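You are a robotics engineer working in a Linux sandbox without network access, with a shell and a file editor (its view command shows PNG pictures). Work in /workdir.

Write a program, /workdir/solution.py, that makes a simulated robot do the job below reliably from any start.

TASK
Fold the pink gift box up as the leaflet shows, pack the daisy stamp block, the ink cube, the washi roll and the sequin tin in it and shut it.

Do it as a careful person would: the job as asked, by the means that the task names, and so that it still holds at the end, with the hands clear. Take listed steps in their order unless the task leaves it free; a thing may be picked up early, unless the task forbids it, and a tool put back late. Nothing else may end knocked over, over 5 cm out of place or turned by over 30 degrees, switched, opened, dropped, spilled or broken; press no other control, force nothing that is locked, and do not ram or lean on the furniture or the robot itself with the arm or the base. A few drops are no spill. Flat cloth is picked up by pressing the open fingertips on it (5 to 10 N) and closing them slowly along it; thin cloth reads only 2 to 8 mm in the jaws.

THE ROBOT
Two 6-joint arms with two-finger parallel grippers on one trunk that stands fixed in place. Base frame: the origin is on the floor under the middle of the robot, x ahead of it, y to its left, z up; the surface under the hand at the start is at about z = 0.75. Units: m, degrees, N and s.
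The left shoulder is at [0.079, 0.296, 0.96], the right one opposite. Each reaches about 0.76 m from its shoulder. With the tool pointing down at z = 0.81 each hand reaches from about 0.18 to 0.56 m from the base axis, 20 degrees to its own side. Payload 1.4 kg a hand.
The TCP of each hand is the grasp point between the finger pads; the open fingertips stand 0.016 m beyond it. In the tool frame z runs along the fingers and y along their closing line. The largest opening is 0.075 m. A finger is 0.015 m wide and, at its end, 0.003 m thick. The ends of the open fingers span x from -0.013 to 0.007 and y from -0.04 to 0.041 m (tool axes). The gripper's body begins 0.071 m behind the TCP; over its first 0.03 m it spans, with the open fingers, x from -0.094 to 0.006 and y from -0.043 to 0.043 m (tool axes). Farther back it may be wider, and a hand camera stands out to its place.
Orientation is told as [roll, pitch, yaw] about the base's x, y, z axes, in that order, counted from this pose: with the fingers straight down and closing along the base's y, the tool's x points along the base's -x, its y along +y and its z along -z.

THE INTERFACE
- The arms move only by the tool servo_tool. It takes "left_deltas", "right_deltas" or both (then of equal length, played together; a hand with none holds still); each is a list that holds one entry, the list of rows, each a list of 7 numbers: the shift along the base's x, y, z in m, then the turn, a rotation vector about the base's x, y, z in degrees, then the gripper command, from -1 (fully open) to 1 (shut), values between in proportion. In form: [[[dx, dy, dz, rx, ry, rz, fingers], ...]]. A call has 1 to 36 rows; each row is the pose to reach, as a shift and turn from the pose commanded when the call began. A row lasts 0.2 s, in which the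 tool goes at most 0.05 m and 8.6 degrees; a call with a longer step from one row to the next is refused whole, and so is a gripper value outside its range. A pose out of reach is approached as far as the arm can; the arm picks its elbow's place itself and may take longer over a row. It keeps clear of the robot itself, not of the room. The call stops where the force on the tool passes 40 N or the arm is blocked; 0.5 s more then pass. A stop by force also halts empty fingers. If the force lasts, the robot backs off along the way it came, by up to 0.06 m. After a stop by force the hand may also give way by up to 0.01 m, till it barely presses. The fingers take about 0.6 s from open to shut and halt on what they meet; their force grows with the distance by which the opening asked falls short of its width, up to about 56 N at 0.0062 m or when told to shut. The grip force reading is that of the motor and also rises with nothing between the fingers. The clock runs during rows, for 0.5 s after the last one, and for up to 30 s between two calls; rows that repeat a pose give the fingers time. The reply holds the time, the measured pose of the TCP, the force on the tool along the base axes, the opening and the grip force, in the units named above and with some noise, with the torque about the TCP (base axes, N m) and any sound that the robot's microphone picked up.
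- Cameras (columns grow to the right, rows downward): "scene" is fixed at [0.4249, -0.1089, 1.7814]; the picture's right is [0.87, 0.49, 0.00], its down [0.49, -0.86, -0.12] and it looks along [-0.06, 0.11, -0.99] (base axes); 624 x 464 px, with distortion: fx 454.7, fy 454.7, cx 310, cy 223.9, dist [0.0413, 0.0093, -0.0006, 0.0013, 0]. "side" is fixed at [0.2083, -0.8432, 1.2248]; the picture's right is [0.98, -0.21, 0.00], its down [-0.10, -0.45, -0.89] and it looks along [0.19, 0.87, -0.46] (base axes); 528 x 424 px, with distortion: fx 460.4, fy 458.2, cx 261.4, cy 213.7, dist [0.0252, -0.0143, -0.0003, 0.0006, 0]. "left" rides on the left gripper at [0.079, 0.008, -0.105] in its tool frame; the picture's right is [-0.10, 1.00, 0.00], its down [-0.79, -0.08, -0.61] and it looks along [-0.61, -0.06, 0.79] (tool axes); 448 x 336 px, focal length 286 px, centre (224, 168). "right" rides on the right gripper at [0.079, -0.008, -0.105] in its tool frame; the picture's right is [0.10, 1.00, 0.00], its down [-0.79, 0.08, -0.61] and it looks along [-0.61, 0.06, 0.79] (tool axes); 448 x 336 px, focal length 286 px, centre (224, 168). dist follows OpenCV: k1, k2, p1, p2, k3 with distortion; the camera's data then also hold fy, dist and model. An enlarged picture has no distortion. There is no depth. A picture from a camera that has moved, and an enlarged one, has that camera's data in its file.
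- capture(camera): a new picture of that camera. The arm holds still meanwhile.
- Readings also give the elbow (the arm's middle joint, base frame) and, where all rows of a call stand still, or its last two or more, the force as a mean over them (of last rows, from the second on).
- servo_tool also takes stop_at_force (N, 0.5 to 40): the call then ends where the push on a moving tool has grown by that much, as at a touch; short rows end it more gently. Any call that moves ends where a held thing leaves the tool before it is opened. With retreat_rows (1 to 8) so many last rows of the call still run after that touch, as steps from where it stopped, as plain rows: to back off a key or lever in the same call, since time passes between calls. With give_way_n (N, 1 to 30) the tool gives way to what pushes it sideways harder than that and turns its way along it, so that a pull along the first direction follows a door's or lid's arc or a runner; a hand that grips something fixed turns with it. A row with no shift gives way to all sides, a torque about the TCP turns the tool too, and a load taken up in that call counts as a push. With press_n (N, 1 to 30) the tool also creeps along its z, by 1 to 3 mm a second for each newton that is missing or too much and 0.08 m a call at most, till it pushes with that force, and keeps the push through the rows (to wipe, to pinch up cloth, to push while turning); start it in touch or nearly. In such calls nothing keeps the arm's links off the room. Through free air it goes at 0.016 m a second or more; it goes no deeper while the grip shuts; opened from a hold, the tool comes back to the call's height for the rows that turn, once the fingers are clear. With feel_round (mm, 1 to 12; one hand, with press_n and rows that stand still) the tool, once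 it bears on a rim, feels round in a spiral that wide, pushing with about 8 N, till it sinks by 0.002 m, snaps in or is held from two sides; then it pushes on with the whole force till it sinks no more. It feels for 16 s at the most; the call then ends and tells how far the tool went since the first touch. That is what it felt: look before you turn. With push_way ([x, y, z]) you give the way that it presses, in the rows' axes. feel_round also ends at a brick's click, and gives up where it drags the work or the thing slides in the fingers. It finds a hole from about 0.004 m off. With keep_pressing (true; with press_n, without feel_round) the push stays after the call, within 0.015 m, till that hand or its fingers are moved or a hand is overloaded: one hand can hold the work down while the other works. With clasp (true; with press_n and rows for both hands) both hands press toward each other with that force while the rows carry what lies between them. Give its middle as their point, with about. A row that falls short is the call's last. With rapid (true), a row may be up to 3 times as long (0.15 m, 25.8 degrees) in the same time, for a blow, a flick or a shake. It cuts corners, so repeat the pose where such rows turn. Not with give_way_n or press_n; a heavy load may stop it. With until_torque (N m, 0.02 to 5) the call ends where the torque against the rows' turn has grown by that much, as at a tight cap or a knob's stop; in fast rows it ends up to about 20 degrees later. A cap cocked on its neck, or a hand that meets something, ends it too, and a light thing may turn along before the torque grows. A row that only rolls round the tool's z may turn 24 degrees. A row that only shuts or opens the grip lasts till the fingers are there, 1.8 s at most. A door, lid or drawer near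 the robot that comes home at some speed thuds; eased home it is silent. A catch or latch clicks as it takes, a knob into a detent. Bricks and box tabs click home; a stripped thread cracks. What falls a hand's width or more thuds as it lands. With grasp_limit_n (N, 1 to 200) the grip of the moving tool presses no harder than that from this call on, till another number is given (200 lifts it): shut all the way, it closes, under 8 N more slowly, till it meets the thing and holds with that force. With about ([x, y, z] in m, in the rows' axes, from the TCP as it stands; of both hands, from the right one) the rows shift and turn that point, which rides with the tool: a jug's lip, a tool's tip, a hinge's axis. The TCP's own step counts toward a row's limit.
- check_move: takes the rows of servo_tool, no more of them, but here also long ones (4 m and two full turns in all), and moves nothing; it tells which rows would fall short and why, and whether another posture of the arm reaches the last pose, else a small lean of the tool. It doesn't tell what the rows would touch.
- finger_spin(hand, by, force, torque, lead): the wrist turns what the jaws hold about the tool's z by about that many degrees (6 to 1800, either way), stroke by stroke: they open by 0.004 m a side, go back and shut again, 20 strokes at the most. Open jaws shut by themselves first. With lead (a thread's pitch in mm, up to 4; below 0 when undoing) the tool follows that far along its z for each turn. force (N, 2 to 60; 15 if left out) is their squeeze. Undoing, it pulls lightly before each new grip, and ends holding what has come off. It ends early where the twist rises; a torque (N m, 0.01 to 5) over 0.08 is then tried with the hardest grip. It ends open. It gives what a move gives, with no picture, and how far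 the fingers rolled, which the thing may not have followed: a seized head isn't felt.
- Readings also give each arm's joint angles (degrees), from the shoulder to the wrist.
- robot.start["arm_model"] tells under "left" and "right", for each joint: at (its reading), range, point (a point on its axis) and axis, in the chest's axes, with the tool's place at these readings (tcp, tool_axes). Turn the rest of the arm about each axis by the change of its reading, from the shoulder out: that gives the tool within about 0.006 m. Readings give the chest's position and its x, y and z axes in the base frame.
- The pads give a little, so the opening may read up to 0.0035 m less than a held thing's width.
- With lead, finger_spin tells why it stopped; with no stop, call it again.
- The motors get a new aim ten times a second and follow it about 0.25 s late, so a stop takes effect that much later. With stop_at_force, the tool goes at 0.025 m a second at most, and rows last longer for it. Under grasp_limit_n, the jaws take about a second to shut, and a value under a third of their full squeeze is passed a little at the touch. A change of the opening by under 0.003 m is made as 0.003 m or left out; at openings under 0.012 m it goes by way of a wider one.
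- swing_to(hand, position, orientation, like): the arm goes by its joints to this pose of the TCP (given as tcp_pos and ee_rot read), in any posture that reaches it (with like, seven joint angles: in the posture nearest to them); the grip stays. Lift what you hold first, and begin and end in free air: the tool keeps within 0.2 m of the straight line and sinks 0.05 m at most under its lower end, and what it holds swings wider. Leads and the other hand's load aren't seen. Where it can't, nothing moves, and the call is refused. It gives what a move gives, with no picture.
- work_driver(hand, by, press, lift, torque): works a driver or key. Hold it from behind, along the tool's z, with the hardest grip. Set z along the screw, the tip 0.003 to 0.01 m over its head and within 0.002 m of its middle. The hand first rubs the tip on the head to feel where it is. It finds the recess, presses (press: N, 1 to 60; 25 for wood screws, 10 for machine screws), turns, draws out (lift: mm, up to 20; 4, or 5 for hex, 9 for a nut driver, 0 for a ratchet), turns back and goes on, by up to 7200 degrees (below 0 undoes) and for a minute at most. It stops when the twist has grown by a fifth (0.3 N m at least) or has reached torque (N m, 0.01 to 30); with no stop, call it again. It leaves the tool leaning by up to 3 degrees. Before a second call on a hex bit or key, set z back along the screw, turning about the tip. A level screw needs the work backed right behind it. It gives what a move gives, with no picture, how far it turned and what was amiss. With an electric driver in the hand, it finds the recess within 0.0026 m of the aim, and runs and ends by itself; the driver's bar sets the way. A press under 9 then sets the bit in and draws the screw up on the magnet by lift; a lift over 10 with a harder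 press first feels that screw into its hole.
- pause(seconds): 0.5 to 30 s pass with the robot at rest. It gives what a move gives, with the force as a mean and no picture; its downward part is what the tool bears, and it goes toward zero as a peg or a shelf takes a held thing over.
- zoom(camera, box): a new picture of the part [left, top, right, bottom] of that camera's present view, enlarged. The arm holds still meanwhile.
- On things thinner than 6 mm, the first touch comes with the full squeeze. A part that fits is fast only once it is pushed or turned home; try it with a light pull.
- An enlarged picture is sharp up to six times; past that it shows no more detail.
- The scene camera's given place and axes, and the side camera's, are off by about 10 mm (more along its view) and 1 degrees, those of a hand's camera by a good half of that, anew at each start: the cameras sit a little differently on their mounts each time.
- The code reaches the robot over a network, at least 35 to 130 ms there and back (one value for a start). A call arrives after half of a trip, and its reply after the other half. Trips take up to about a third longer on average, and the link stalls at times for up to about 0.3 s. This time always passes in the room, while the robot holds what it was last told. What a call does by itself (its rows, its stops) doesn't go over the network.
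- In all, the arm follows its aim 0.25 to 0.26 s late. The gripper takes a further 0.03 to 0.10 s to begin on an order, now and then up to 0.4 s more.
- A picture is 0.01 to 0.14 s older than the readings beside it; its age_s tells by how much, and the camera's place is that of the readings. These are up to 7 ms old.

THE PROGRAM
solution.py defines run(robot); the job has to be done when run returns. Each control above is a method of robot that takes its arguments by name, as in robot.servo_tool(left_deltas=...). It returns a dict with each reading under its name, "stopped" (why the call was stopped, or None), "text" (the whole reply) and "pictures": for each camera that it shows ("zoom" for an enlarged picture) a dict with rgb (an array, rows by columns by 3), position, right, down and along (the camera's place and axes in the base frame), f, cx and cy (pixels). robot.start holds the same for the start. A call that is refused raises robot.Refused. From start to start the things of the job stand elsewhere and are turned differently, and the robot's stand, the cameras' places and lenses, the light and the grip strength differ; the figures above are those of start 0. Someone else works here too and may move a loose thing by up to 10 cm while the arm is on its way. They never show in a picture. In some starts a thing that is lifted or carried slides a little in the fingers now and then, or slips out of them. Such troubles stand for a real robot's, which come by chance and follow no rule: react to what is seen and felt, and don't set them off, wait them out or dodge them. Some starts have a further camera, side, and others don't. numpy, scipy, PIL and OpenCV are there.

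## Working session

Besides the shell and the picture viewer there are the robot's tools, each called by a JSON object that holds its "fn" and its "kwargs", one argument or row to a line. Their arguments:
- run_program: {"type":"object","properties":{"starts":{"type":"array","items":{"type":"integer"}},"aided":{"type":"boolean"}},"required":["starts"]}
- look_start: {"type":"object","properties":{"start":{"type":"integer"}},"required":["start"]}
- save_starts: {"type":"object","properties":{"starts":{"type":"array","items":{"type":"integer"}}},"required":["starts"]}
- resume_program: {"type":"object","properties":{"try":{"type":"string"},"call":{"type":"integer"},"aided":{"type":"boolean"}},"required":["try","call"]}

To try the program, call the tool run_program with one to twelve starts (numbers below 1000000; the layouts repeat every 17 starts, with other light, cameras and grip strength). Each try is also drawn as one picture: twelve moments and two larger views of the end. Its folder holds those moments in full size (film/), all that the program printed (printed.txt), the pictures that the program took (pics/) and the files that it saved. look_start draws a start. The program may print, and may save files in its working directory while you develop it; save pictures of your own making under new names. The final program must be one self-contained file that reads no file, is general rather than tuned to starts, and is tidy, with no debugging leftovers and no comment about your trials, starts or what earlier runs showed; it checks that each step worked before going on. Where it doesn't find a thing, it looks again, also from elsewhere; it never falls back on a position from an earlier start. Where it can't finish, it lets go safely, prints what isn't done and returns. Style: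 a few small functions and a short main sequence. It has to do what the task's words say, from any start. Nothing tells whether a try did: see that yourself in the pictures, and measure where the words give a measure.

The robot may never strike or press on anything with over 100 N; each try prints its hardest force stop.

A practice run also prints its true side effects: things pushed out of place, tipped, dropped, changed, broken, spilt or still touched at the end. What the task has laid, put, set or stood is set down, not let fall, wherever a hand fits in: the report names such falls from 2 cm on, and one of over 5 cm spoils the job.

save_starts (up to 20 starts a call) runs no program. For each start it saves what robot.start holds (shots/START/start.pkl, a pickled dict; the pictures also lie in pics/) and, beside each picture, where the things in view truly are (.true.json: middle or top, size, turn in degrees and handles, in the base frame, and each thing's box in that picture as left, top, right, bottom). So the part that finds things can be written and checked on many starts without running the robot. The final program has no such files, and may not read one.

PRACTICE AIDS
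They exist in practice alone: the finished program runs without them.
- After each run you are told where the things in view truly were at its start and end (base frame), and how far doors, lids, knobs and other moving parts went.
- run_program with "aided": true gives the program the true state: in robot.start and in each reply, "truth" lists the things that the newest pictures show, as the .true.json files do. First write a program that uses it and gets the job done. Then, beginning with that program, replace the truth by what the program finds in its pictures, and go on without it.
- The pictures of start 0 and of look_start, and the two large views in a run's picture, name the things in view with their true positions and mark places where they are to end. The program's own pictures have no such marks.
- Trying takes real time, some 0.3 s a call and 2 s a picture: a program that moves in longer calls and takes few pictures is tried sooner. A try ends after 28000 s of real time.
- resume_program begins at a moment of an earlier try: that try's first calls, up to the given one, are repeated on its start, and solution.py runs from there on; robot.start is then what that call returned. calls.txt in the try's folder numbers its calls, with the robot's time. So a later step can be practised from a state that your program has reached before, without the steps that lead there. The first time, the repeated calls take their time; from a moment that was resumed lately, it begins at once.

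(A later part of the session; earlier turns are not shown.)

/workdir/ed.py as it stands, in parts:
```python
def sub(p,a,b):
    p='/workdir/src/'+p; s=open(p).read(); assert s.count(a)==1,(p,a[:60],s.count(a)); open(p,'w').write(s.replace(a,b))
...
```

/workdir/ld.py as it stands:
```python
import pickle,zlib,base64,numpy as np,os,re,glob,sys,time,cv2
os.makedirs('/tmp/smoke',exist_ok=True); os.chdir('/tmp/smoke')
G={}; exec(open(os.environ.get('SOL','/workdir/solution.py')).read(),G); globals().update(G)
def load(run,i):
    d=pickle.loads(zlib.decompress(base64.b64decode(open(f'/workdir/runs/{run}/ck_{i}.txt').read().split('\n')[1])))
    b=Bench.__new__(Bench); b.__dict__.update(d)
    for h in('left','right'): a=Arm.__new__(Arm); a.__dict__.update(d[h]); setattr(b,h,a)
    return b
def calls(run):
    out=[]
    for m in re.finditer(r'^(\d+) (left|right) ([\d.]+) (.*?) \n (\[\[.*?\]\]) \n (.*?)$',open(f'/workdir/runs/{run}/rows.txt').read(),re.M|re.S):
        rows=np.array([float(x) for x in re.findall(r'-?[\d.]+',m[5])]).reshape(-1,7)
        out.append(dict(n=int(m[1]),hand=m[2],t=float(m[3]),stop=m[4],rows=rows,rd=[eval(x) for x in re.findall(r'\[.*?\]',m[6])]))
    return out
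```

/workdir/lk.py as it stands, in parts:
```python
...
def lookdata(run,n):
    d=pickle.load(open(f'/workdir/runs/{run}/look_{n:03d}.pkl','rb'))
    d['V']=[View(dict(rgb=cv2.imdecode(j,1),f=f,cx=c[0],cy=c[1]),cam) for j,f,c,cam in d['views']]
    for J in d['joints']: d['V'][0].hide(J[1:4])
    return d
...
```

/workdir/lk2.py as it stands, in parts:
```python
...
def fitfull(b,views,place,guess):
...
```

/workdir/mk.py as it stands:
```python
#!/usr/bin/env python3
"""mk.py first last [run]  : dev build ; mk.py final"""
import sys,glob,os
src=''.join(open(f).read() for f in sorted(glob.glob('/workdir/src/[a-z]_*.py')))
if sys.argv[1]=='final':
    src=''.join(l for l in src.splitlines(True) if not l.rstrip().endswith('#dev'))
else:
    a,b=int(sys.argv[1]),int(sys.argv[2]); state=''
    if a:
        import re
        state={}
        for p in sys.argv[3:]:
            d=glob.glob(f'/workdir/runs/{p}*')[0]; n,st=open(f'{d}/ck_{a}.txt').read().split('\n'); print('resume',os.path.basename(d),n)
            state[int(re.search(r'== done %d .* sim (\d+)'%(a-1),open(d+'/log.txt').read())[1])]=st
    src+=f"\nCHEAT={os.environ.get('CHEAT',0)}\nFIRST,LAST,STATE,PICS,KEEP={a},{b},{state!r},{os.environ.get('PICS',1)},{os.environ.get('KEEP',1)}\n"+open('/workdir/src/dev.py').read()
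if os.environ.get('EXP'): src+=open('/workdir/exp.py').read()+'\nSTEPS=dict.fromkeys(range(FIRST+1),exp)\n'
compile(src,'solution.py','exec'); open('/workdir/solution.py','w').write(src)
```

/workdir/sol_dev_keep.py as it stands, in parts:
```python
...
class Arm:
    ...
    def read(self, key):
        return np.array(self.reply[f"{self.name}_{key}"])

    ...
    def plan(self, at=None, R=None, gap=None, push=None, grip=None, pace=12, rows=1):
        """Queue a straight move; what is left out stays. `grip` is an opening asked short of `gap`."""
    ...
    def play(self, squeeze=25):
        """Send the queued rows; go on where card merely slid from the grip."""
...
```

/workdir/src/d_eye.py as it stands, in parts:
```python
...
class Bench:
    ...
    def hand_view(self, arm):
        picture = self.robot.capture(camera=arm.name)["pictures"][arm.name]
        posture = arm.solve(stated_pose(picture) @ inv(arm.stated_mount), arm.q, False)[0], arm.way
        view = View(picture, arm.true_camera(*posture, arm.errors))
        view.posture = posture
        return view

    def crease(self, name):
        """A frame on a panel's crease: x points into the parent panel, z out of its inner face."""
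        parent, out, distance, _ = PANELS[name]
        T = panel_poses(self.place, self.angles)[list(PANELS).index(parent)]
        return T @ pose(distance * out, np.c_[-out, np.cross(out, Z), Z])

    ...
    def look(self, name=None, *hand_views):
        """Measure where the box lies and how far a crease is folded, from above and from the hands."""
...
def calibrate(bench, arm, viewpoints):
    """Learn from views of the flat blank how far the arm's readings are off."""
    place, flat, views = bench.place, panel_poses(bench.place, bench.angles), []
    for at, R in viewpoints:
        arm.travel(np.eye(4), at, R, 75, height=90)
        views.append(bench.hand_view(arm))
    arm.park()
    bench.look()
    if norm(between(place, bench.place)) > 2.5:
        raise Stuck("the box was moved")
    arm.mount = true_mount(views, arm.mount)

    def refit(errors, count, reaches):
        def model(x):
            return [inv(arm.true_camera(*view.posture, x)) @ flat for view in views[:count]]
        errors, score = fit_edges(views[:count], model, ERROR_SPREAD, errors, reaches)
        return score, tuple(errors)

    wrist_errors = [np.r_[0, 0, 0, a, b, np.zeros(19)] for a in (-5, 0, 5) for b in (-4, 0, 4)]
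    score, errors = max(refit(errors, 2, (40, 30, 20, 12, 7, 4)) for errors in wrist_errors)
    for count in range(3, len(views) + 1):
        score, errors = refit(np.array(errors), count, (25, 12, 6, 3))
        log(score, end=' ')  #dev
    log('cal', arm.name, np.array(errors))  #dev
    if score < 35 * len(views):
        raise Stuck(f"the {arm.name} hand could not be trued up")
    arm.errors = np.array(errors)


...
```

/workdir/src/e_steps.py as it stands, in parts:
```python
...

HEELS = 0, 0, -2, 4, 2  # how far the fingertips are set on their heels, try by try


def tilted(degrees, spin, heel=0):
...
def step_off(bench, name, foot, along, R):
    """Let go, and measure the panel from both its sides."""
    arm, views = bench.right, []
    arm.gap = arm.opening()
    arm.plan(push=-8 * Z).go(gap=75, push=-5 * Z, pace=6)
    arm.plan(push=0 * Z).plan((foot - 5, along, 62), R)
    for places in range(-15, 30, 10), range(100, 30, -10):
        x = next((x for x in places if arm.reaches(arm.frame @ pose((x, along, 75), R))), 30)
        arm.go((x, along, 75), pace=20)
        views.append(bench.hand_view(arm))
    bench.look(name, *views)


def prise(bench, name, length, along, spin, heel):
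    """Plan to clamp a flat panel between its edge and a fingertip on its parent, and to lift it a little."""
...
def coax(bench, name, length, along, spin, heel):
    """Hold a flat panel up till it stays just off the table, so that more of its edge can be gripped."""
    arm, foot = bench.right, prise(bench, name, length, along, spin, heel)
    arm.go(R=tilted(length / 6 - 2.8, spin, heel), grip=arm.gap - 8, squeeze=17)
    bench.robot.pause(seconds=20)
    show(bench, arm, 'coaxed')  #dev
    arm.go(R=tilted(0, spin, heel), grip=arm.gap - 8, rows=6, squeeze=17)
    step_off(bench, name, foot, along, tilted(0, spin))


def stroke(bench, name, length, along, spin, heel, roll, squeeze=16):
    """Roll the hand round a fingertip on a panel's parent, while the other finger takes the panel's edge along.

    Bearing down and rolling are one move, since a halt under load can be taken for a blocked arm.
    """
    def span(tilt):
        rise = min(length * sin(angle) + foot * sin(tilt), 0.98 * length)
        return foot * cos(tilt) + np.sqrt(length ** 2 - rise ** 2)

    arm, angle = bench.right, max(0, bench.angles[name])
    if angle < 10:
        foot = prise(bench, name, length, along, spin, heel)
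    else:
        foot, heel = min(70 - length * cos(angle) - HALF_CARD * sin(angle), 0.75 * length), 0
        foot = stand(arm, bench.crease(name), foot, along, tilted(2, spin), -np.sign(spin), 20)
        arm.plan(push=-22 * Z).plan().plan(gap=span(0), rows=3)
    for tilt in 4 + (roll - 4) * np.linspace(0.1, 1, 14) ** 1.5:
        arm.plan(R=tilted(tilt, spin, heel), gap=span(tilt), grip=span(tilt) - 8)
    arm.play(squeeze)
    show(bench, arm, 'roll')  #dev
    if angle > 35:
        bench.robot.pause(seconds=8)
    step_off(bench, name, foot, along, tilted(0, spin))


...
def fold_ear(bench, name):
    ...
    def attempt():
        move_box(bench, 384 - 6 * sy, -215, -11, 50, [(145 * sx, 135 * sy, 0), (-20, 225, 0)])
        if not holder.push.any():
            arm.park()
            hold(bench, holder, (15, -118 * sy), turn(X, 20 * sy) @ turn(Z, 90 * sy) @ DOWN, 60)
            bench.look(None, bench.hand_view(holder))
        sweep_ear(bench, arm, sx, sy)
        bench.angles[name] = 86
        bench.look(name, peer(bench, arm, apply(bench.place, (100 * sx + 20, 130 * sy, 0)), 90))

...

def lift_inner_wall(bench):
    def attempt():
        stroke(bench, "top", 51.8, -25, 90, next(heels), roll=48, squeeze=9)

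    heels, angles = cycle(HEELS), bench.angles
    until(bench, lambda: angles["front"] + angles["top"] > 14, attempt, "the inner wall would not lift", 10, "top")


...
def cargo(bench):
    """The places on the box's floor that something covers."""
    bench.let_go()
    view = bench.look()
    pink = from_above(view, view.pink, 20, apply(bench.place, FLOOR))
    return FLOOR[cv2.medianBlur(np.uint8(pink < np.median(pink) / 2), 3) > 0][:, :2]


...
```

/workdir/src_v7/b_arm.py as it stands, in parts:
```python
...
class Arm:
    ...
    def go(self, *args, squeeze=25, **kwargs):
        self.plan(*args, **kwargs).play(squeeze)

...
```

View /workdir/v1.png

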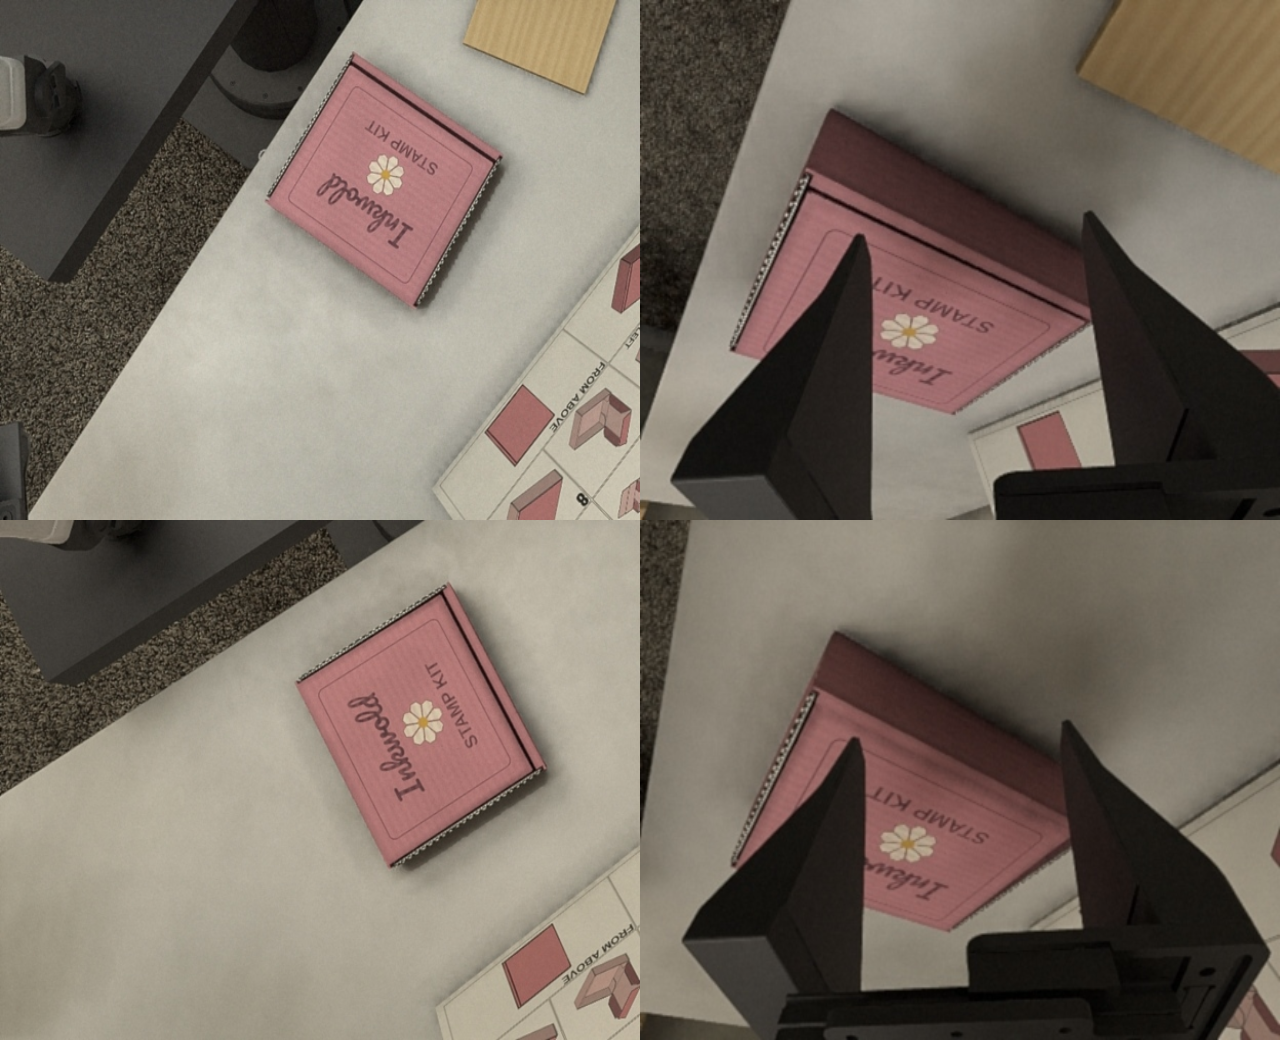

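```bash
cd /workdir && cat lk2.py | head -50; python3 - <<'E'
exec(open('/workdir/ed.py').read())
sub('d_eye.py','score < 35 * len(views)','score < 22 * len(views)')
E
```

```text
exec(open('/workdir/lk.py').read())
def fitfull(b,views,place,guess):
    angles = {**b.angles, **guess}
    names = [name for name in PANELS if name in guess or name.endswith("ear") or angles[name] > 5]
    spread = np.r_[20, 20, 8, [12 if name in guess else 3 for name in names], CAMERA_SPREAD[:6 * len(views)]]
    def box(x):
        changed = {name: angles[name] + change for name, change in zip(names, x[3:])}
        return place @ pose((x[0], x[1], 0), turn(Z, x[2])), {**angles, **changed}
    def model(x):
        poses, errors = panel_poses(*box(x)), x[3 + len(names):].reshape(-1, 6)
        return [inv(view.camera @ nudge(error)) @ poses for view, error in zip(views, errors)]
    x, score = fit_edges(views, model, spread, 0 * spread, (30, 20, 12, 7, 4, 3))
    ims=[];per=[]
    for v,P in zip(views,model(x)):
        sh,px,nm,off=measure_edges(v,P,3)
        k=560/v.rgb.shape[1]; im=cv2.resize(v.rgb[...,::-1],None,fx=k,fy=k)
        for p,o in zip(px,off): cv2.circle(im,tuple(int(c) for c in p*k),2,(0,255,0) if abs(o)<1.5 else (255,0,0),-1)
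        ims.append(cv2.resize(im,(560,420))); per.append(((abs(off)<1.5).sum(),(abs(off)>=1.5).sum()))
    return score,box(x),x,ims,per
```

```bash
cd /workdir && cat lk.py | head -30; python3 - <<'E'
exec(open('/workdir/lk2.py').read())
import inspect as _i
print([k for k in globals() if k.startswith(('load','get','bench','mk'))])
E
```

```text
exec(open('/workdir/ld.py').read())
def lookdata(run,n):
    d=pickle.load(open(f'/workdir/runs/{run}/look_{n:03d}.pkl','rb'))
    d['V']=[View(dict(rgb=cv2.imdecode(j,1),f=f,cx=c[0],cy=c[1]),cam) for j,f,c,cam in d['views']]
    for J in d['joints']: d['V'][0].hide(J[1:4])
    return d
def draw(view,place,angles,col=(0,255,0),im=None):
    im=view.rgb[...,::-1].copy() if im is None else im
    for p in view.pixels(on_rim(inv(view.camera)@panel_poses(place,angles))): cv2.circle(im,tuple(int(x) for x in p),1,col,-1)
    return im
['load']
```

```bash
cd /workdir && python3 - <<'E'
exec(open('/workdir/lk2.py').read())
import types
rows=[]
for run,n,g in (('121_start44',17,{}),('121_start44',5,{'far side':70}),('121_start70',16,{})):
    d=lookdata(run,n); b=types.SimpleNamespace(angles=d['angles'])
    sc,box,x,ims,per=fitfull(b,d['V'],d['place'],g)
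    print(run,n,round(sc),per,x[-6*len(ims):].round(1))
    rows.append(np.hstack((ims+[0*ims[0]])[:3]))
cv2.imwrite('/workdir/v1.png',np.vstack(rows))
E
```

```text
121_start44 17 12 [(np.int64(226), np.int64(112)), (np.int64(57), np.int64(124))] [ 0.  -0.1  0.   0.   0.  -0.  -0.2  1.9 -0.9 -1.4 -0.1  0.1]
121_start44 5 6 [(np.int64(264), np.int64(39)), (np.int64(13), np.int64(134)), (np.int64(2), np.int64(131))] [-0.3  0.2  0.  -0.  -0.   0.  -0.7 -0.6  0.5  0.3 -0.4 -0.1  0.  -0.1  0.1  0.1  0.  -0. ]
121_start70 16 21 [(np.int64(235), np.int64(101)), (np.int64(8), np.int64(104))] [ 0.2  0.1 -0.  -0.   0.  -0.  -0.5  0.4  0.2 -0.1 -0.1 -0. ]
```

View /workdir/v1.png

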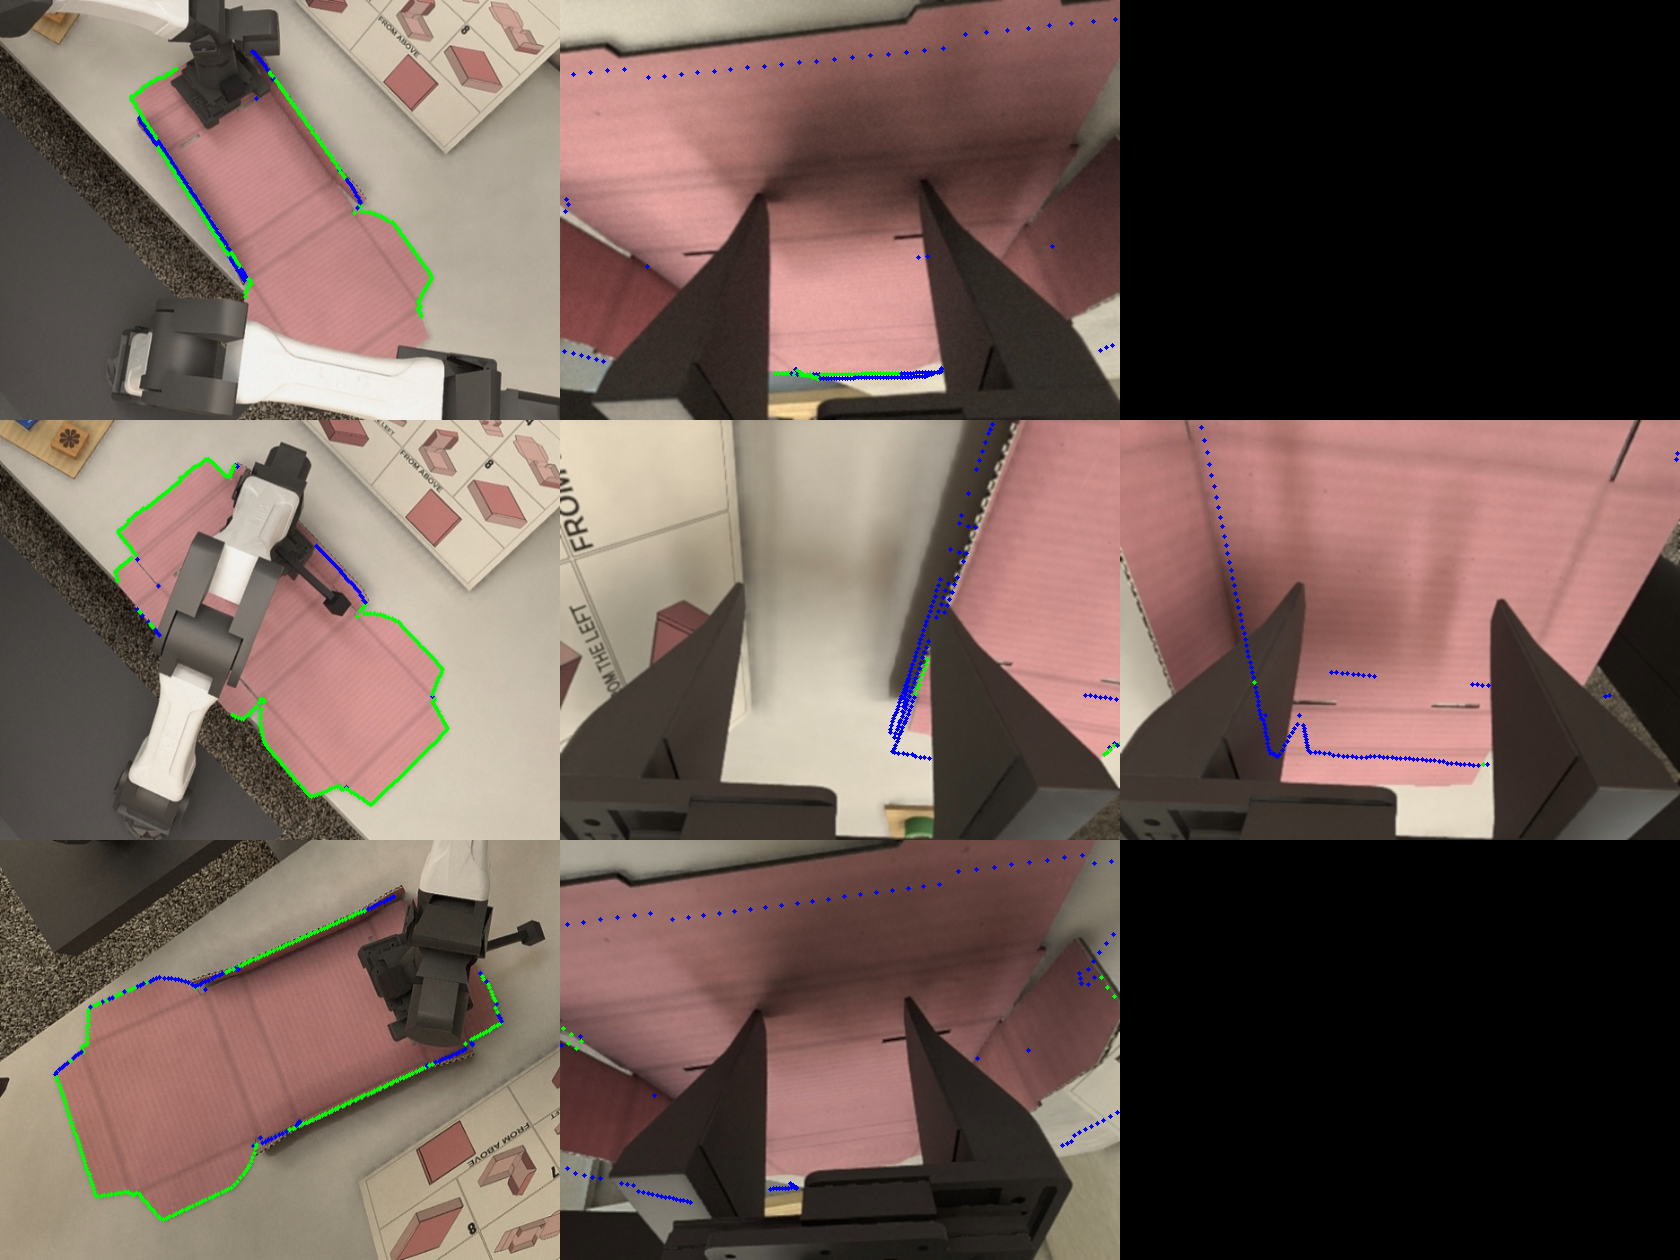

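```bash
cd /workdir && cat ld.py | head -30; grep -n -E 'capture' runs/121_start44/calls.txt | sed -n 17,26p; head -c 600 runs/121_start44/rows.txt; ls runs/121_start44/pics | head -60 | tr '\n' ' '; cat src/dev.py | cut -c1-200 | sed -n 1,40p
```

```text
import pickle,zlib,base64,numpy as np,os,re,glob,sys,time,cv2
os.makedirs('/tmp/smoke',exist_ok=True); os.chdir('/tmp/smoke')
G={}; exec(open(os.environ.get('SOL','/workdir/solution.py')).read(),G); globals().update(G)
def load(run,i):
    d=pickle.loads(zlib.decompress(base64.b64decode(open(f'/workdir/runs/{run}/ck_{i}.txt').read().split('\n')[1])))
    b=Bench.__new__(Bench); b.__dict__.update(d)
    for h in('left','right'): a=Arm.__new__(Arm); a.__dict__.update(d[h]); setattr(b,h,a)
    return b
def calls(run):
    out=[]
    for m in re.finditer(r'^(\d+) (left|right) ([\d.]+) (.*?) \n (\[\[.*?\]\]) \n (.*?)$',open(f'/workdir/runs/{run}/rows.txt').read(),re.M|re.S):
        rows=np.array([float(x) for x in re.findall(r'-?[\d.]+',m[5])]).reshape(-1,7)
        out.append(dict(n=int(m[1]),hand=m[2],t=float(m[3]),stop=m[4],rows=rows,rd=[eval(x) for x in re.findall(r'\[.*?\]',m[6])]))
    return out
62:62 129.3 s capture
79:79 164.4 s capture
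81:81 166.3 s capture
98:98 195.2 s capture
100:100 197.1 s capture
116:116 229.2 s capture
132:132 258.6 s capture
148:148 298.5 s capture
150:150 300.3 s capture
158:158 320.7 s capture
1 left 3.8 None 
 [[  0.    0.    0.    0.    0.    0.   -1. ]
 [  0.    0.    0.    0.    0.    0.   -1. ]
 [  5.5   5.   -1.6  -0.1  -0.6   0.1  -1. ]
 [ 11.5  14.8  -2.6  -0.3  -0.8   2.   -1. ]
 [ 16.4  31.8  -2.5  -0.5  -1.2   4.9  -1. ]
 [ 20.3  54.9  -3.3  -0.7  -1.6   8.9  -1. ]
 [ 22.4  83.3  -4.3  -0.9  -2.1  13.6  -1. ]
 [ 21.1 116.3  -5.4  -0.8  -2.6  18.9  -1. ]
 [ 15.5 151.   -6.5  -0.6  -3.2  24.5  -1. ]
 [  5.6 185.1  -7.7  -0.3  -3.8  30.1  -1. ]
 [ -7.8 216.5  -8.7   0.1  -4.3  35.4  -1. ]
 [-23.  243.5  -9.7   0.5  -4.8  40.1  -1. ]
 [-38.  264.8 -10.5   0.9  -5.1  44.1  -1.000_left.json 000_left.png 000_right.json 000_right.png 000_scene.json 000_scene.png 000_side.json 000_side.png 004_zoom.json 004_zoom.png 005_zoom.json 005_zoom.png 006_zoom.json 006_zoom.png 008_right.json 008_right.png 011_right.json 011_right.png 014_right.json 014_right.png 016_right.json 016_right.png 019_right.json 019_right.png 021_right.json 021_right.png 024_right.json 024_right.png 027_right.json 027_right.png 030_zoom.json 030_zoom.png 033_left.json 033_left.png 035_left.json 035_left.png 038_left.json 038_left.png 040_left.json 040_left.png 043_left.json 043_left.png 045_left.json 045_left.png 048_left.json 048_left.png 050_left.json 050_left.png 053_zoom.json 053_zoom.png 078_right.json 078_right.png 079_zoom.json 079_zoom.png 098_right.json 098_right.png 100_right.json 100_right.png 101_zoom.json 101_zoom.png import pickle, time, base64, zlib, traceback
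_log = open('log.txt', 'w'); _rows = open('rows.txt', 'w'); _t0 = time.time(); _kept = [0]; _B = []
np.set_printoptions(linewidth=220, suppress=True, precision=1)
def log(*a, **k): print(*a, file=_log, flush=True, **k)
def keep(kind, **data):
    _kept[0] += 1
    if KEEP: pickle.dump(data, open('%s_%03d.pkl' % (kind, _kept[0]), 'wb'))
def remarks(r):
    extra = [l for l in r['text'].split('\n') if not l.startswith(('time', 'left_', 'right_', 'chest', 'stops so far', 'left joints', 'right joints'))]
    if extra: log('TEXT', extra)
def short(n): return ''.join(w[0] for w in n.split()) if ' ' in n else n
def true_angles(robot):
    out = {}
    for t in robot.truth:
        if 'now' in t:
            n = t['name'].replace('pink gift box ', '').replace('right', 'near').replace('left', 'far').replace('lid ', '').replace(' wall', '').replace('wall ', '')
            out[n] = t['now']
    return out
def true_box(b):
    t = [t for t in b.robot.truth if t['name'] == 'pink gift box']
    if not t: return None
    T = pose(world(t[0]['centre']) - 1.5 * Z, turn(Z, t[0]['yaw'] - 180))
    if not hasattr(b, 'to_mine'): b.to_mine = b.place @ inv(T)
    d = between(np.eye(4), inv(b.place) @ b.to_mine @ T)
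    return np.r_[d[[0, 1, 2, 5]], t[0]['tilt']].round().astype(int)
def cheat(b):
    b.robot.capture(camera='scene')
    b.angles.update({k: v for k, v in true_angles(b.robot).items() if k in b.angles})
    t = [t for t in b.robot.truth if t['name'] == 'pink gift box']
    b.place = b.to_mine @ pose(world(t[0]['centre']) * [1, 1, 0], turn(Z, t[0]['yaw'] - 180)); b.place[2, 3] = 0
    log('cheat', b.place[:2, 3], rotvec(b.place[:3, :3])[2].round(), ' '.join('%s:%.0f' % (short(k), v) for k, v in b.angles.items() if abs(v) > 1))
def report(b, names, score, x):
    ta = true_angles(b.robot); off = true_box(b)
    log('  look#%d' % _kept[0], b.place[:2, 3].round(), round(rotvec(b.place[:3, :3])[2], 1), 'sc', int(score), 'off', off, ' '.join('%s %.0f(%s)' % (short(n), b.angles[n], ta.get(n, '?')) for n in na
    if off is not None:
        if norm(off[:2]) > 6 or abs(off[3]) > 3: log('WRONG place')
        for n in names:
            if abs(ta.get(n, b.angles[n]) - b.angles[n]) > (3 if b.angles[n] > 60 or ta.get(n, 0) > 60 else 7): log('WRONG', n)
def show(b, arm, tag='', half=0, cam='side', at=None):
    b = _B[0]; p = arm.at(); F = arm.frame[:3, :3].T
```

```bash
cd /workdir && python3 - <<'E'
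exec(open('/workdir/ld.py').read())
import json
for c in calls('121_start44'):
    if 94<=c['n']<=102: print(c['n'],c['hand'],c['t'],c['stop'],len(c['rows']),c['rows'][-2:].tolist(),c['rd'])
for n in (98,100):
    j=json.load(open(f'/workdir/runs/121_start44/pics/{n:03d}_right.json')); print(j)
b=load('121_start44',1); print(b.right.low,b.right.high,b.right.errors)
E
```

```text
94 right 182.0 None 1 [[-0.1, -0.0, -3.0, 0.0, 0.0, -0.0, -1.0]] [[0.4897, -0.2058, 0.7693], [3.8, 2.2, 88.6], [18.1, 56.0, 0.0, 71.2, 57.1, 90.9, -70.4], [0.3, 0.7, 5.4]]
95 right 187.8 None 26 [[-150.8, -33.7, -85.1, -6.5, -20.1, 7.2, 0.5], [-148.4, -34.2, -88.2, -7.0, -22.8, 8.0, 0.5]] [[0.4505, -0.2074, 0.7502], [-46.7, 6.9, 88.4], [29.5, 41.6, 0.0, 136.5, -38.5, 116.6, -71.7], [1.3, -0.8, 24.0]]
96 right 191.0 None 13 [[115.0, 34.5, 88.5, 5.4, -22.7, -0.1, -0.8], [118.6, 34.9, 92.7, 5.5, -23.2, -0.2, -1.0]] [[0.4734, -0.2031, 0.7769], [-48.2, 5.7, 88.5], [28.0, 37.6, 0.0, 133.3, -33.8, 115.1, -73.1], [1.1, -0.6, 3.1]]
97 right 195.2 None 17 [[65.0, -2.7, 74.8, 4.5, 48.9, -3.8, -1.0], [89.2, -4.7, 100.5, 4.9, 41.9, -2.8, -1.0]] [[0.5414, -0.2077, 0.8479], [1.7, 0.7, 89.6], [15.9, 63.4, 0.0, 38.3, 80.1, 90.2, -73.8], [4.8, 0.8, 1.3]]
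99 right 197.0 None 6 [[-105.2, 8.2, -9.6, -1.1, 2.1, -1.0, -1.0], [-124.2, 9.0, -9.9, -1.3, 2.1, -1.0, -1.0]] [[0.4137, -0.2045, 0.8394], [5.0, 2.4, 89.7], [21.7, 35.0, 0.0, 91.9, 58.6, 90.4, -67.9], [1.9, 0.9, -0.5]]
102 right 203.3 None 12 [[55.7, -9.0, -69.0, -1.4, -1.4, 0.7, -1.0], [55.2, -8.9, -79.9, -1.4, -1.4, 0.7, -1.0]] [[0.4757, -0.2064, 0.7783], [0.8, 2.9, 89.1], [19.2, 49.6, 0.0, 81.2, 50.9, 92.4, -69.8], [0.2, 0.2, 1.2]]
{'position': [0.5496, -0.2914, 0.9442], 'right': [-0.9926, -0.1165, 0.0336], 'down': [-0.0745, 0.8045, 0.5892], 'along': [-0.0956, 0.5824, -0.8073], 'f': 286.0, 'cx': 224.0, 'cy': 168.0, 'age_s': 0.031}
{'position': [0.4298, -0.2839, 0.9377], 'right': [-0.9885, -0.1195, 0.0924], 'down': [-0.0457, 0.8192, 0.5717], 'along': [-0.1441, 0.5609, -0.8152], 'f': 286.0, 'cx': 224.0, 'cy': 168.0, 'age_s': 0.037}
[-148.  -88.   38.  -88.    2. -118.] [173. 118. 175.  88. 178. 118.] [  0.7  -1.3   0.5  -6.   -0.1   2.5  -0.2   0.1  -0.3   0.1   0.3  -0.1 -25.1 -12.    3.3  -0.   -0.7   0.3   0.1   0.2   0.   -0.5  -0.2  -0.1]
```

```bash
cd /workdir; cat src/a_geom.py src/c_box.py
```

```text
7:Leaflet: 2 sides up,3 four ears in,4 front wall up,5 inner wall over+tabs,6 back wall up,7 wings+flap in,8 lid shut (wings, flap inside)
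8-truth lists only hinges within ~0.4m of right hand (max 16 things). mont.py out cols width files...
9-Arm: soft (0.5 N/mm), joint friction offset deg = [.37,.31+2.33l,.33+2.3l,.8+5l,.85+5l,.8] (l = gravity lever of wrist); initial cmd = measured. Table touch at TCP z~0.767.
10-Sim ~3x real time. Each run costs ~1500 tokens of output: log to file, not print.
--
--
72:Edges are 150(L8),200(0,1,2,6,7,9,15),250(4,10,12,13),300(5,11,14,16),350(3); leaflet foot=edge+378. look score: count misses only where inside pixel is pink.
73-REWRITE: src_v1 = old; new e_steps has STEPS 0 prepare,1 sides,2 ears,3 front,4 flaps,5 back,6 pack,7 shut. CHEAT=1 ./mk.py corrects wrong looks by truth.
74-dryall.py: dry_layout(i) = offline reach/collision check
75-Run81: drag with 8 N open loop slips/lags; now 20 N + follow.
"""Fold the pink gift box, pack the four craft things in it and shut it.

Lengths are in mm, angles in degrees, forces in N. The world frame is the robot's
base frame lifted to the table top.
"""
import re
from contextlib import suppress
from itertools import cycle

import cv2
import numpy as np
from numpy.linalg import inv, norm
from scipy.optimize import least_squares
from scipy.spatial.distance import cdist
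from scipy.spatial.transform import Rotation

X, Y, Z = np.eye(3)
DOWN = np.diag([-1.0, 1.0, -1.0])


class Stuck(Exception):
    """A step cannot be carried out."""


# ---------------------------------------------------------------- geometry

def world(metres):
    return np.array(metres) * 1000 - 750 * Z


def turn(axis, degrees):
    return cv2.Rodrigues(np.asarray(axis, float) * np.radians(degrees))[0]


def rotvec(R):
    return np.degrees(Rotation.from_matrix(R).as_rotvec())


def yaw_of(T):
    return np.degrees(np.arctan2(T[1, 0], T[0, 0]))


def pose(at=(0, 0, 0), R=np.eye(3)):
    T = np.eye(4)
    T[:3, :3], T[:3, 3] = R, at
    return T


def about(point, axis, degrees):
    R = turn(axis, degrees)
    return pose(point - R @ point, R)


def nudge(x):
    return pose(x[:3], turn(x[3:], 1))


def between(A, B):
    """Shift and rotation vector that lead from pose A to pose B."""
    return np.r_[B[:3, 3] - A[:3, 3], rotvec(B[:3, :3] @ A[:3, :3].T)]


def advance(A, step):
    return pose(A[:3, 3] + step[:3], turn(step[3:], 1) @ A[:3, :3])


def apply(T, points):
    return np.asarray(points, float) @ T[:3, :3].T + T[:3, 3]


def sin(degrees):
    return np.sin(np.radians(degrees))


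def cos(degrees):
    return np.cos(np.radians(degrees))


def stated_pose(picture):
    axes = np.c_[picture["right"], picture["down"], picture["along"]]
    return pose(world(picture["position"]), Rotation.from_matrix(axes).as_matrix())


# ---------------------------------------------------------------- the box
# In the box's frame x points to the side that is far from the robot, y to the front wall.

def mirrored(half):
    return half + [(-x, y) for x, y in half[::-1]]


def cut_pattern():
    """Each panel's parent, the way it sticks out, its crease's place that way, its outline."""
    panels = {
        "base": (None, Y, 0, mirrored([(96.5, -86.5), (96.5, 86.5)])),
        "front": ("base", Y, 86.5, mirrored([(97.7, 86.5), (97.7, 134.7)])),
        "top": ("front", Y, 134.7, mirrored([(93.5, 134.7), (93.5, 141.3)])),
        "inner": ("top", Y, 141.3, mirrored([(93.5, 141.3), (91, 186.5), (70, 186.5),
                                             (70, 189.3), (36, 189.3), (36, 186.5)])),
        "back": ("base", -Y, 86.5, mirrored([(96.5, -134.7), (96.5, -86.5)])),
        "lid": ("back", -Y, 134.7, mirrored([(92.3, -297.5), (92.3, -134.7)])),
        "flap": ("lid", -Y, 297.5, mirrored([(76, -336.5), (87.5, -297.5)])),
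    }
    for s, which in ((1, "far"), (-1, "near")):
        side = f"{which} side"
        for name, parent, out, crease, outline in (
                ("side", "base", s * X, 96.5, [(96.5, -83.3), (144.5, -83.3), (144.5, 83.3), (96.5, 83.3)]),
                ("front ear", side, Y, 83.3,
                 [(99.5, 83.3), (142.6, 83.3), (142.6, 122), (133, 142.3), (99.5, 142.3)]),
                ("back ear", side, -Y, 83.3,
                 [(99.5, -138.3), (133, -138.3), (142.6, -119), (142.6, -83.3), (99.5, -83.3)]),
                ("wing", "lid", s * X, 92.3, [(92.3, -290), (132, -274.5), (132, -184), (125, -170),
                                              (116, -156), (105, -145.5), (92.3, -140)])):
            panels[f"{which} {name}"] = (parent, out, crease, [(s * x, y) for x, y in outline][::s])
    return panels


PANELS = cut_pattern()
SLOTS = [[(a, 77.5), (a, 81.7), (b, 81.7), (b, 77.5)] for a, b in ((35, 71.2), (-71.2, -35))]
HALF_CARD = 1.5


def inside(outline, points):
    a = np.array(outline)
    d, y = np.roll(a, -1, 0) - a, points[:, 1, None] - a[:, 1]
    crossed = ((y < 0) != (y < d[:, 1])) & (points[:, 0, None] < a[:, 0] + y * d[:, 0] / (d[:, 1] + 1e-9))
    return crossed.sum(1) % 2 == 1


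def rim_points():
    """Points round all panels: place, outward normal, panel number, whether the edge is cut, and face.

    Face 1 is the one that a camera sees; cut edges have a rim on the other face, -1, as well.
    """
    outlines = [panel[3] for panel in PANELS.values()]
    found = []
    for number, outline in [*enumerate(outlines), *((0, slot) for slot in SLOTS)]:
        corners = np.c_[outline, np.zeros(len(outline))]
        for a, edge in zip(corners, np.roll(corners, -1, 0) - corners):
            n, normal = int(norm(edge) / 4), np.cross(edge, Z) / norm(edge)
            found += [(a + edge * (k + 0.5) / n, normal, number, face) for k in range(n) for face in (1, -1)]
    points, normals, numbers, faces = map(np.array, zip(*found))
    cut = sum(inside(outline, points + 0.2 * normals).astype(int) for outline in outlines + SLOTS) != 1
    return (column[cut | (faces > 0)] for column in (points, normals, numbers, cut, faces))


RIM, RIM_NORMAL, RIM_PANEL, RIM_CUT, RIM_FACE = rim_points()


def panel_poses(place, angles):
    poses = {None: place @ pose(HALF_CARD * Z)}
    for name, (parent, out, crease, _) in PANELS.items():
        poses[name] = poses[parent] @ about(crease * out, np.cross(out, Z), angles[name])
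    return np.array([poses[name] for name in PANELS])
```

```bash
cd /workdir && cp -r src src_v8 && python3 - <<'E'
exec(open('/workdir/ed.py').read())
sub('e_steps.py','        arm.go((x, along, 75), pace=20)\n','        arm.plan((x, along, 75)).go(rows=2)\n')
sub('e_steps.py','bench.look(None, bench.hand_view(holder))','bench.look()')
sub('e_steps.py','def stroke(bench, name, length, along, spin, heel, roll, squeeze=16):','def stroke(bench, name, length, along, spin, heel, roll, squeeze=CLAMP):')
sub('e_steps.py','''        foot = prise(bench, name, length, along, spin, heel)
    else:''','''        foot = prise(bench, name, length, along, spin, heel)
        if squeeze < CLAMP:
            arm.play(CLAMP)
    else:''')
sub('e_steps.py','''try by try
''','''try by try
CLAMP = 16  # the squeeze that closes the fingers while they bear on the table
''')
sub('e_steps.py','grip=arm.gap - 8, squeeze=17)\n    bench','grip=arm.gap - 8, squeeze=CLAMP)\n    bench')
sub('e_steps.py','rows=6, squeeze=17)','rows=6, squeeze=CLAMP)')
sub('e_steps.py','''def lift_inner_wall(bench):
    def attempt():
        stroke(bench, "top", 51.8, -25, 90, next(heels), roll=48, squeeze=9)

    heels, angles = cycle(HEELS), bench.angles''','''def lift_inner_wall(bench):
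    """Bend the wall top up so that a finger fits under the inner wall. A light squeeze spares the next crease."""
    def attempt():
        stroke(bench, "top", 51.8, -25, 90, next(heels), roll=48, squeeze=next(squeezes))

    heels, squeezes, angles = cycle(HEELS), cycle((9, 9, CLAMP)), bench.angles''')
E
PICS=0 ./mk.py 0 7 && python3 - < smoke.py | tail -3
```

```text
  look#5 [ 373. -198.] -39.6 sc 44 off None lid -3(?) back 30(?) flap 70(?) #cam 
  look#6 [ 372. -197.] -39.4 sc 30 off None nbe 0(?) ns -3(?) #cam 
```

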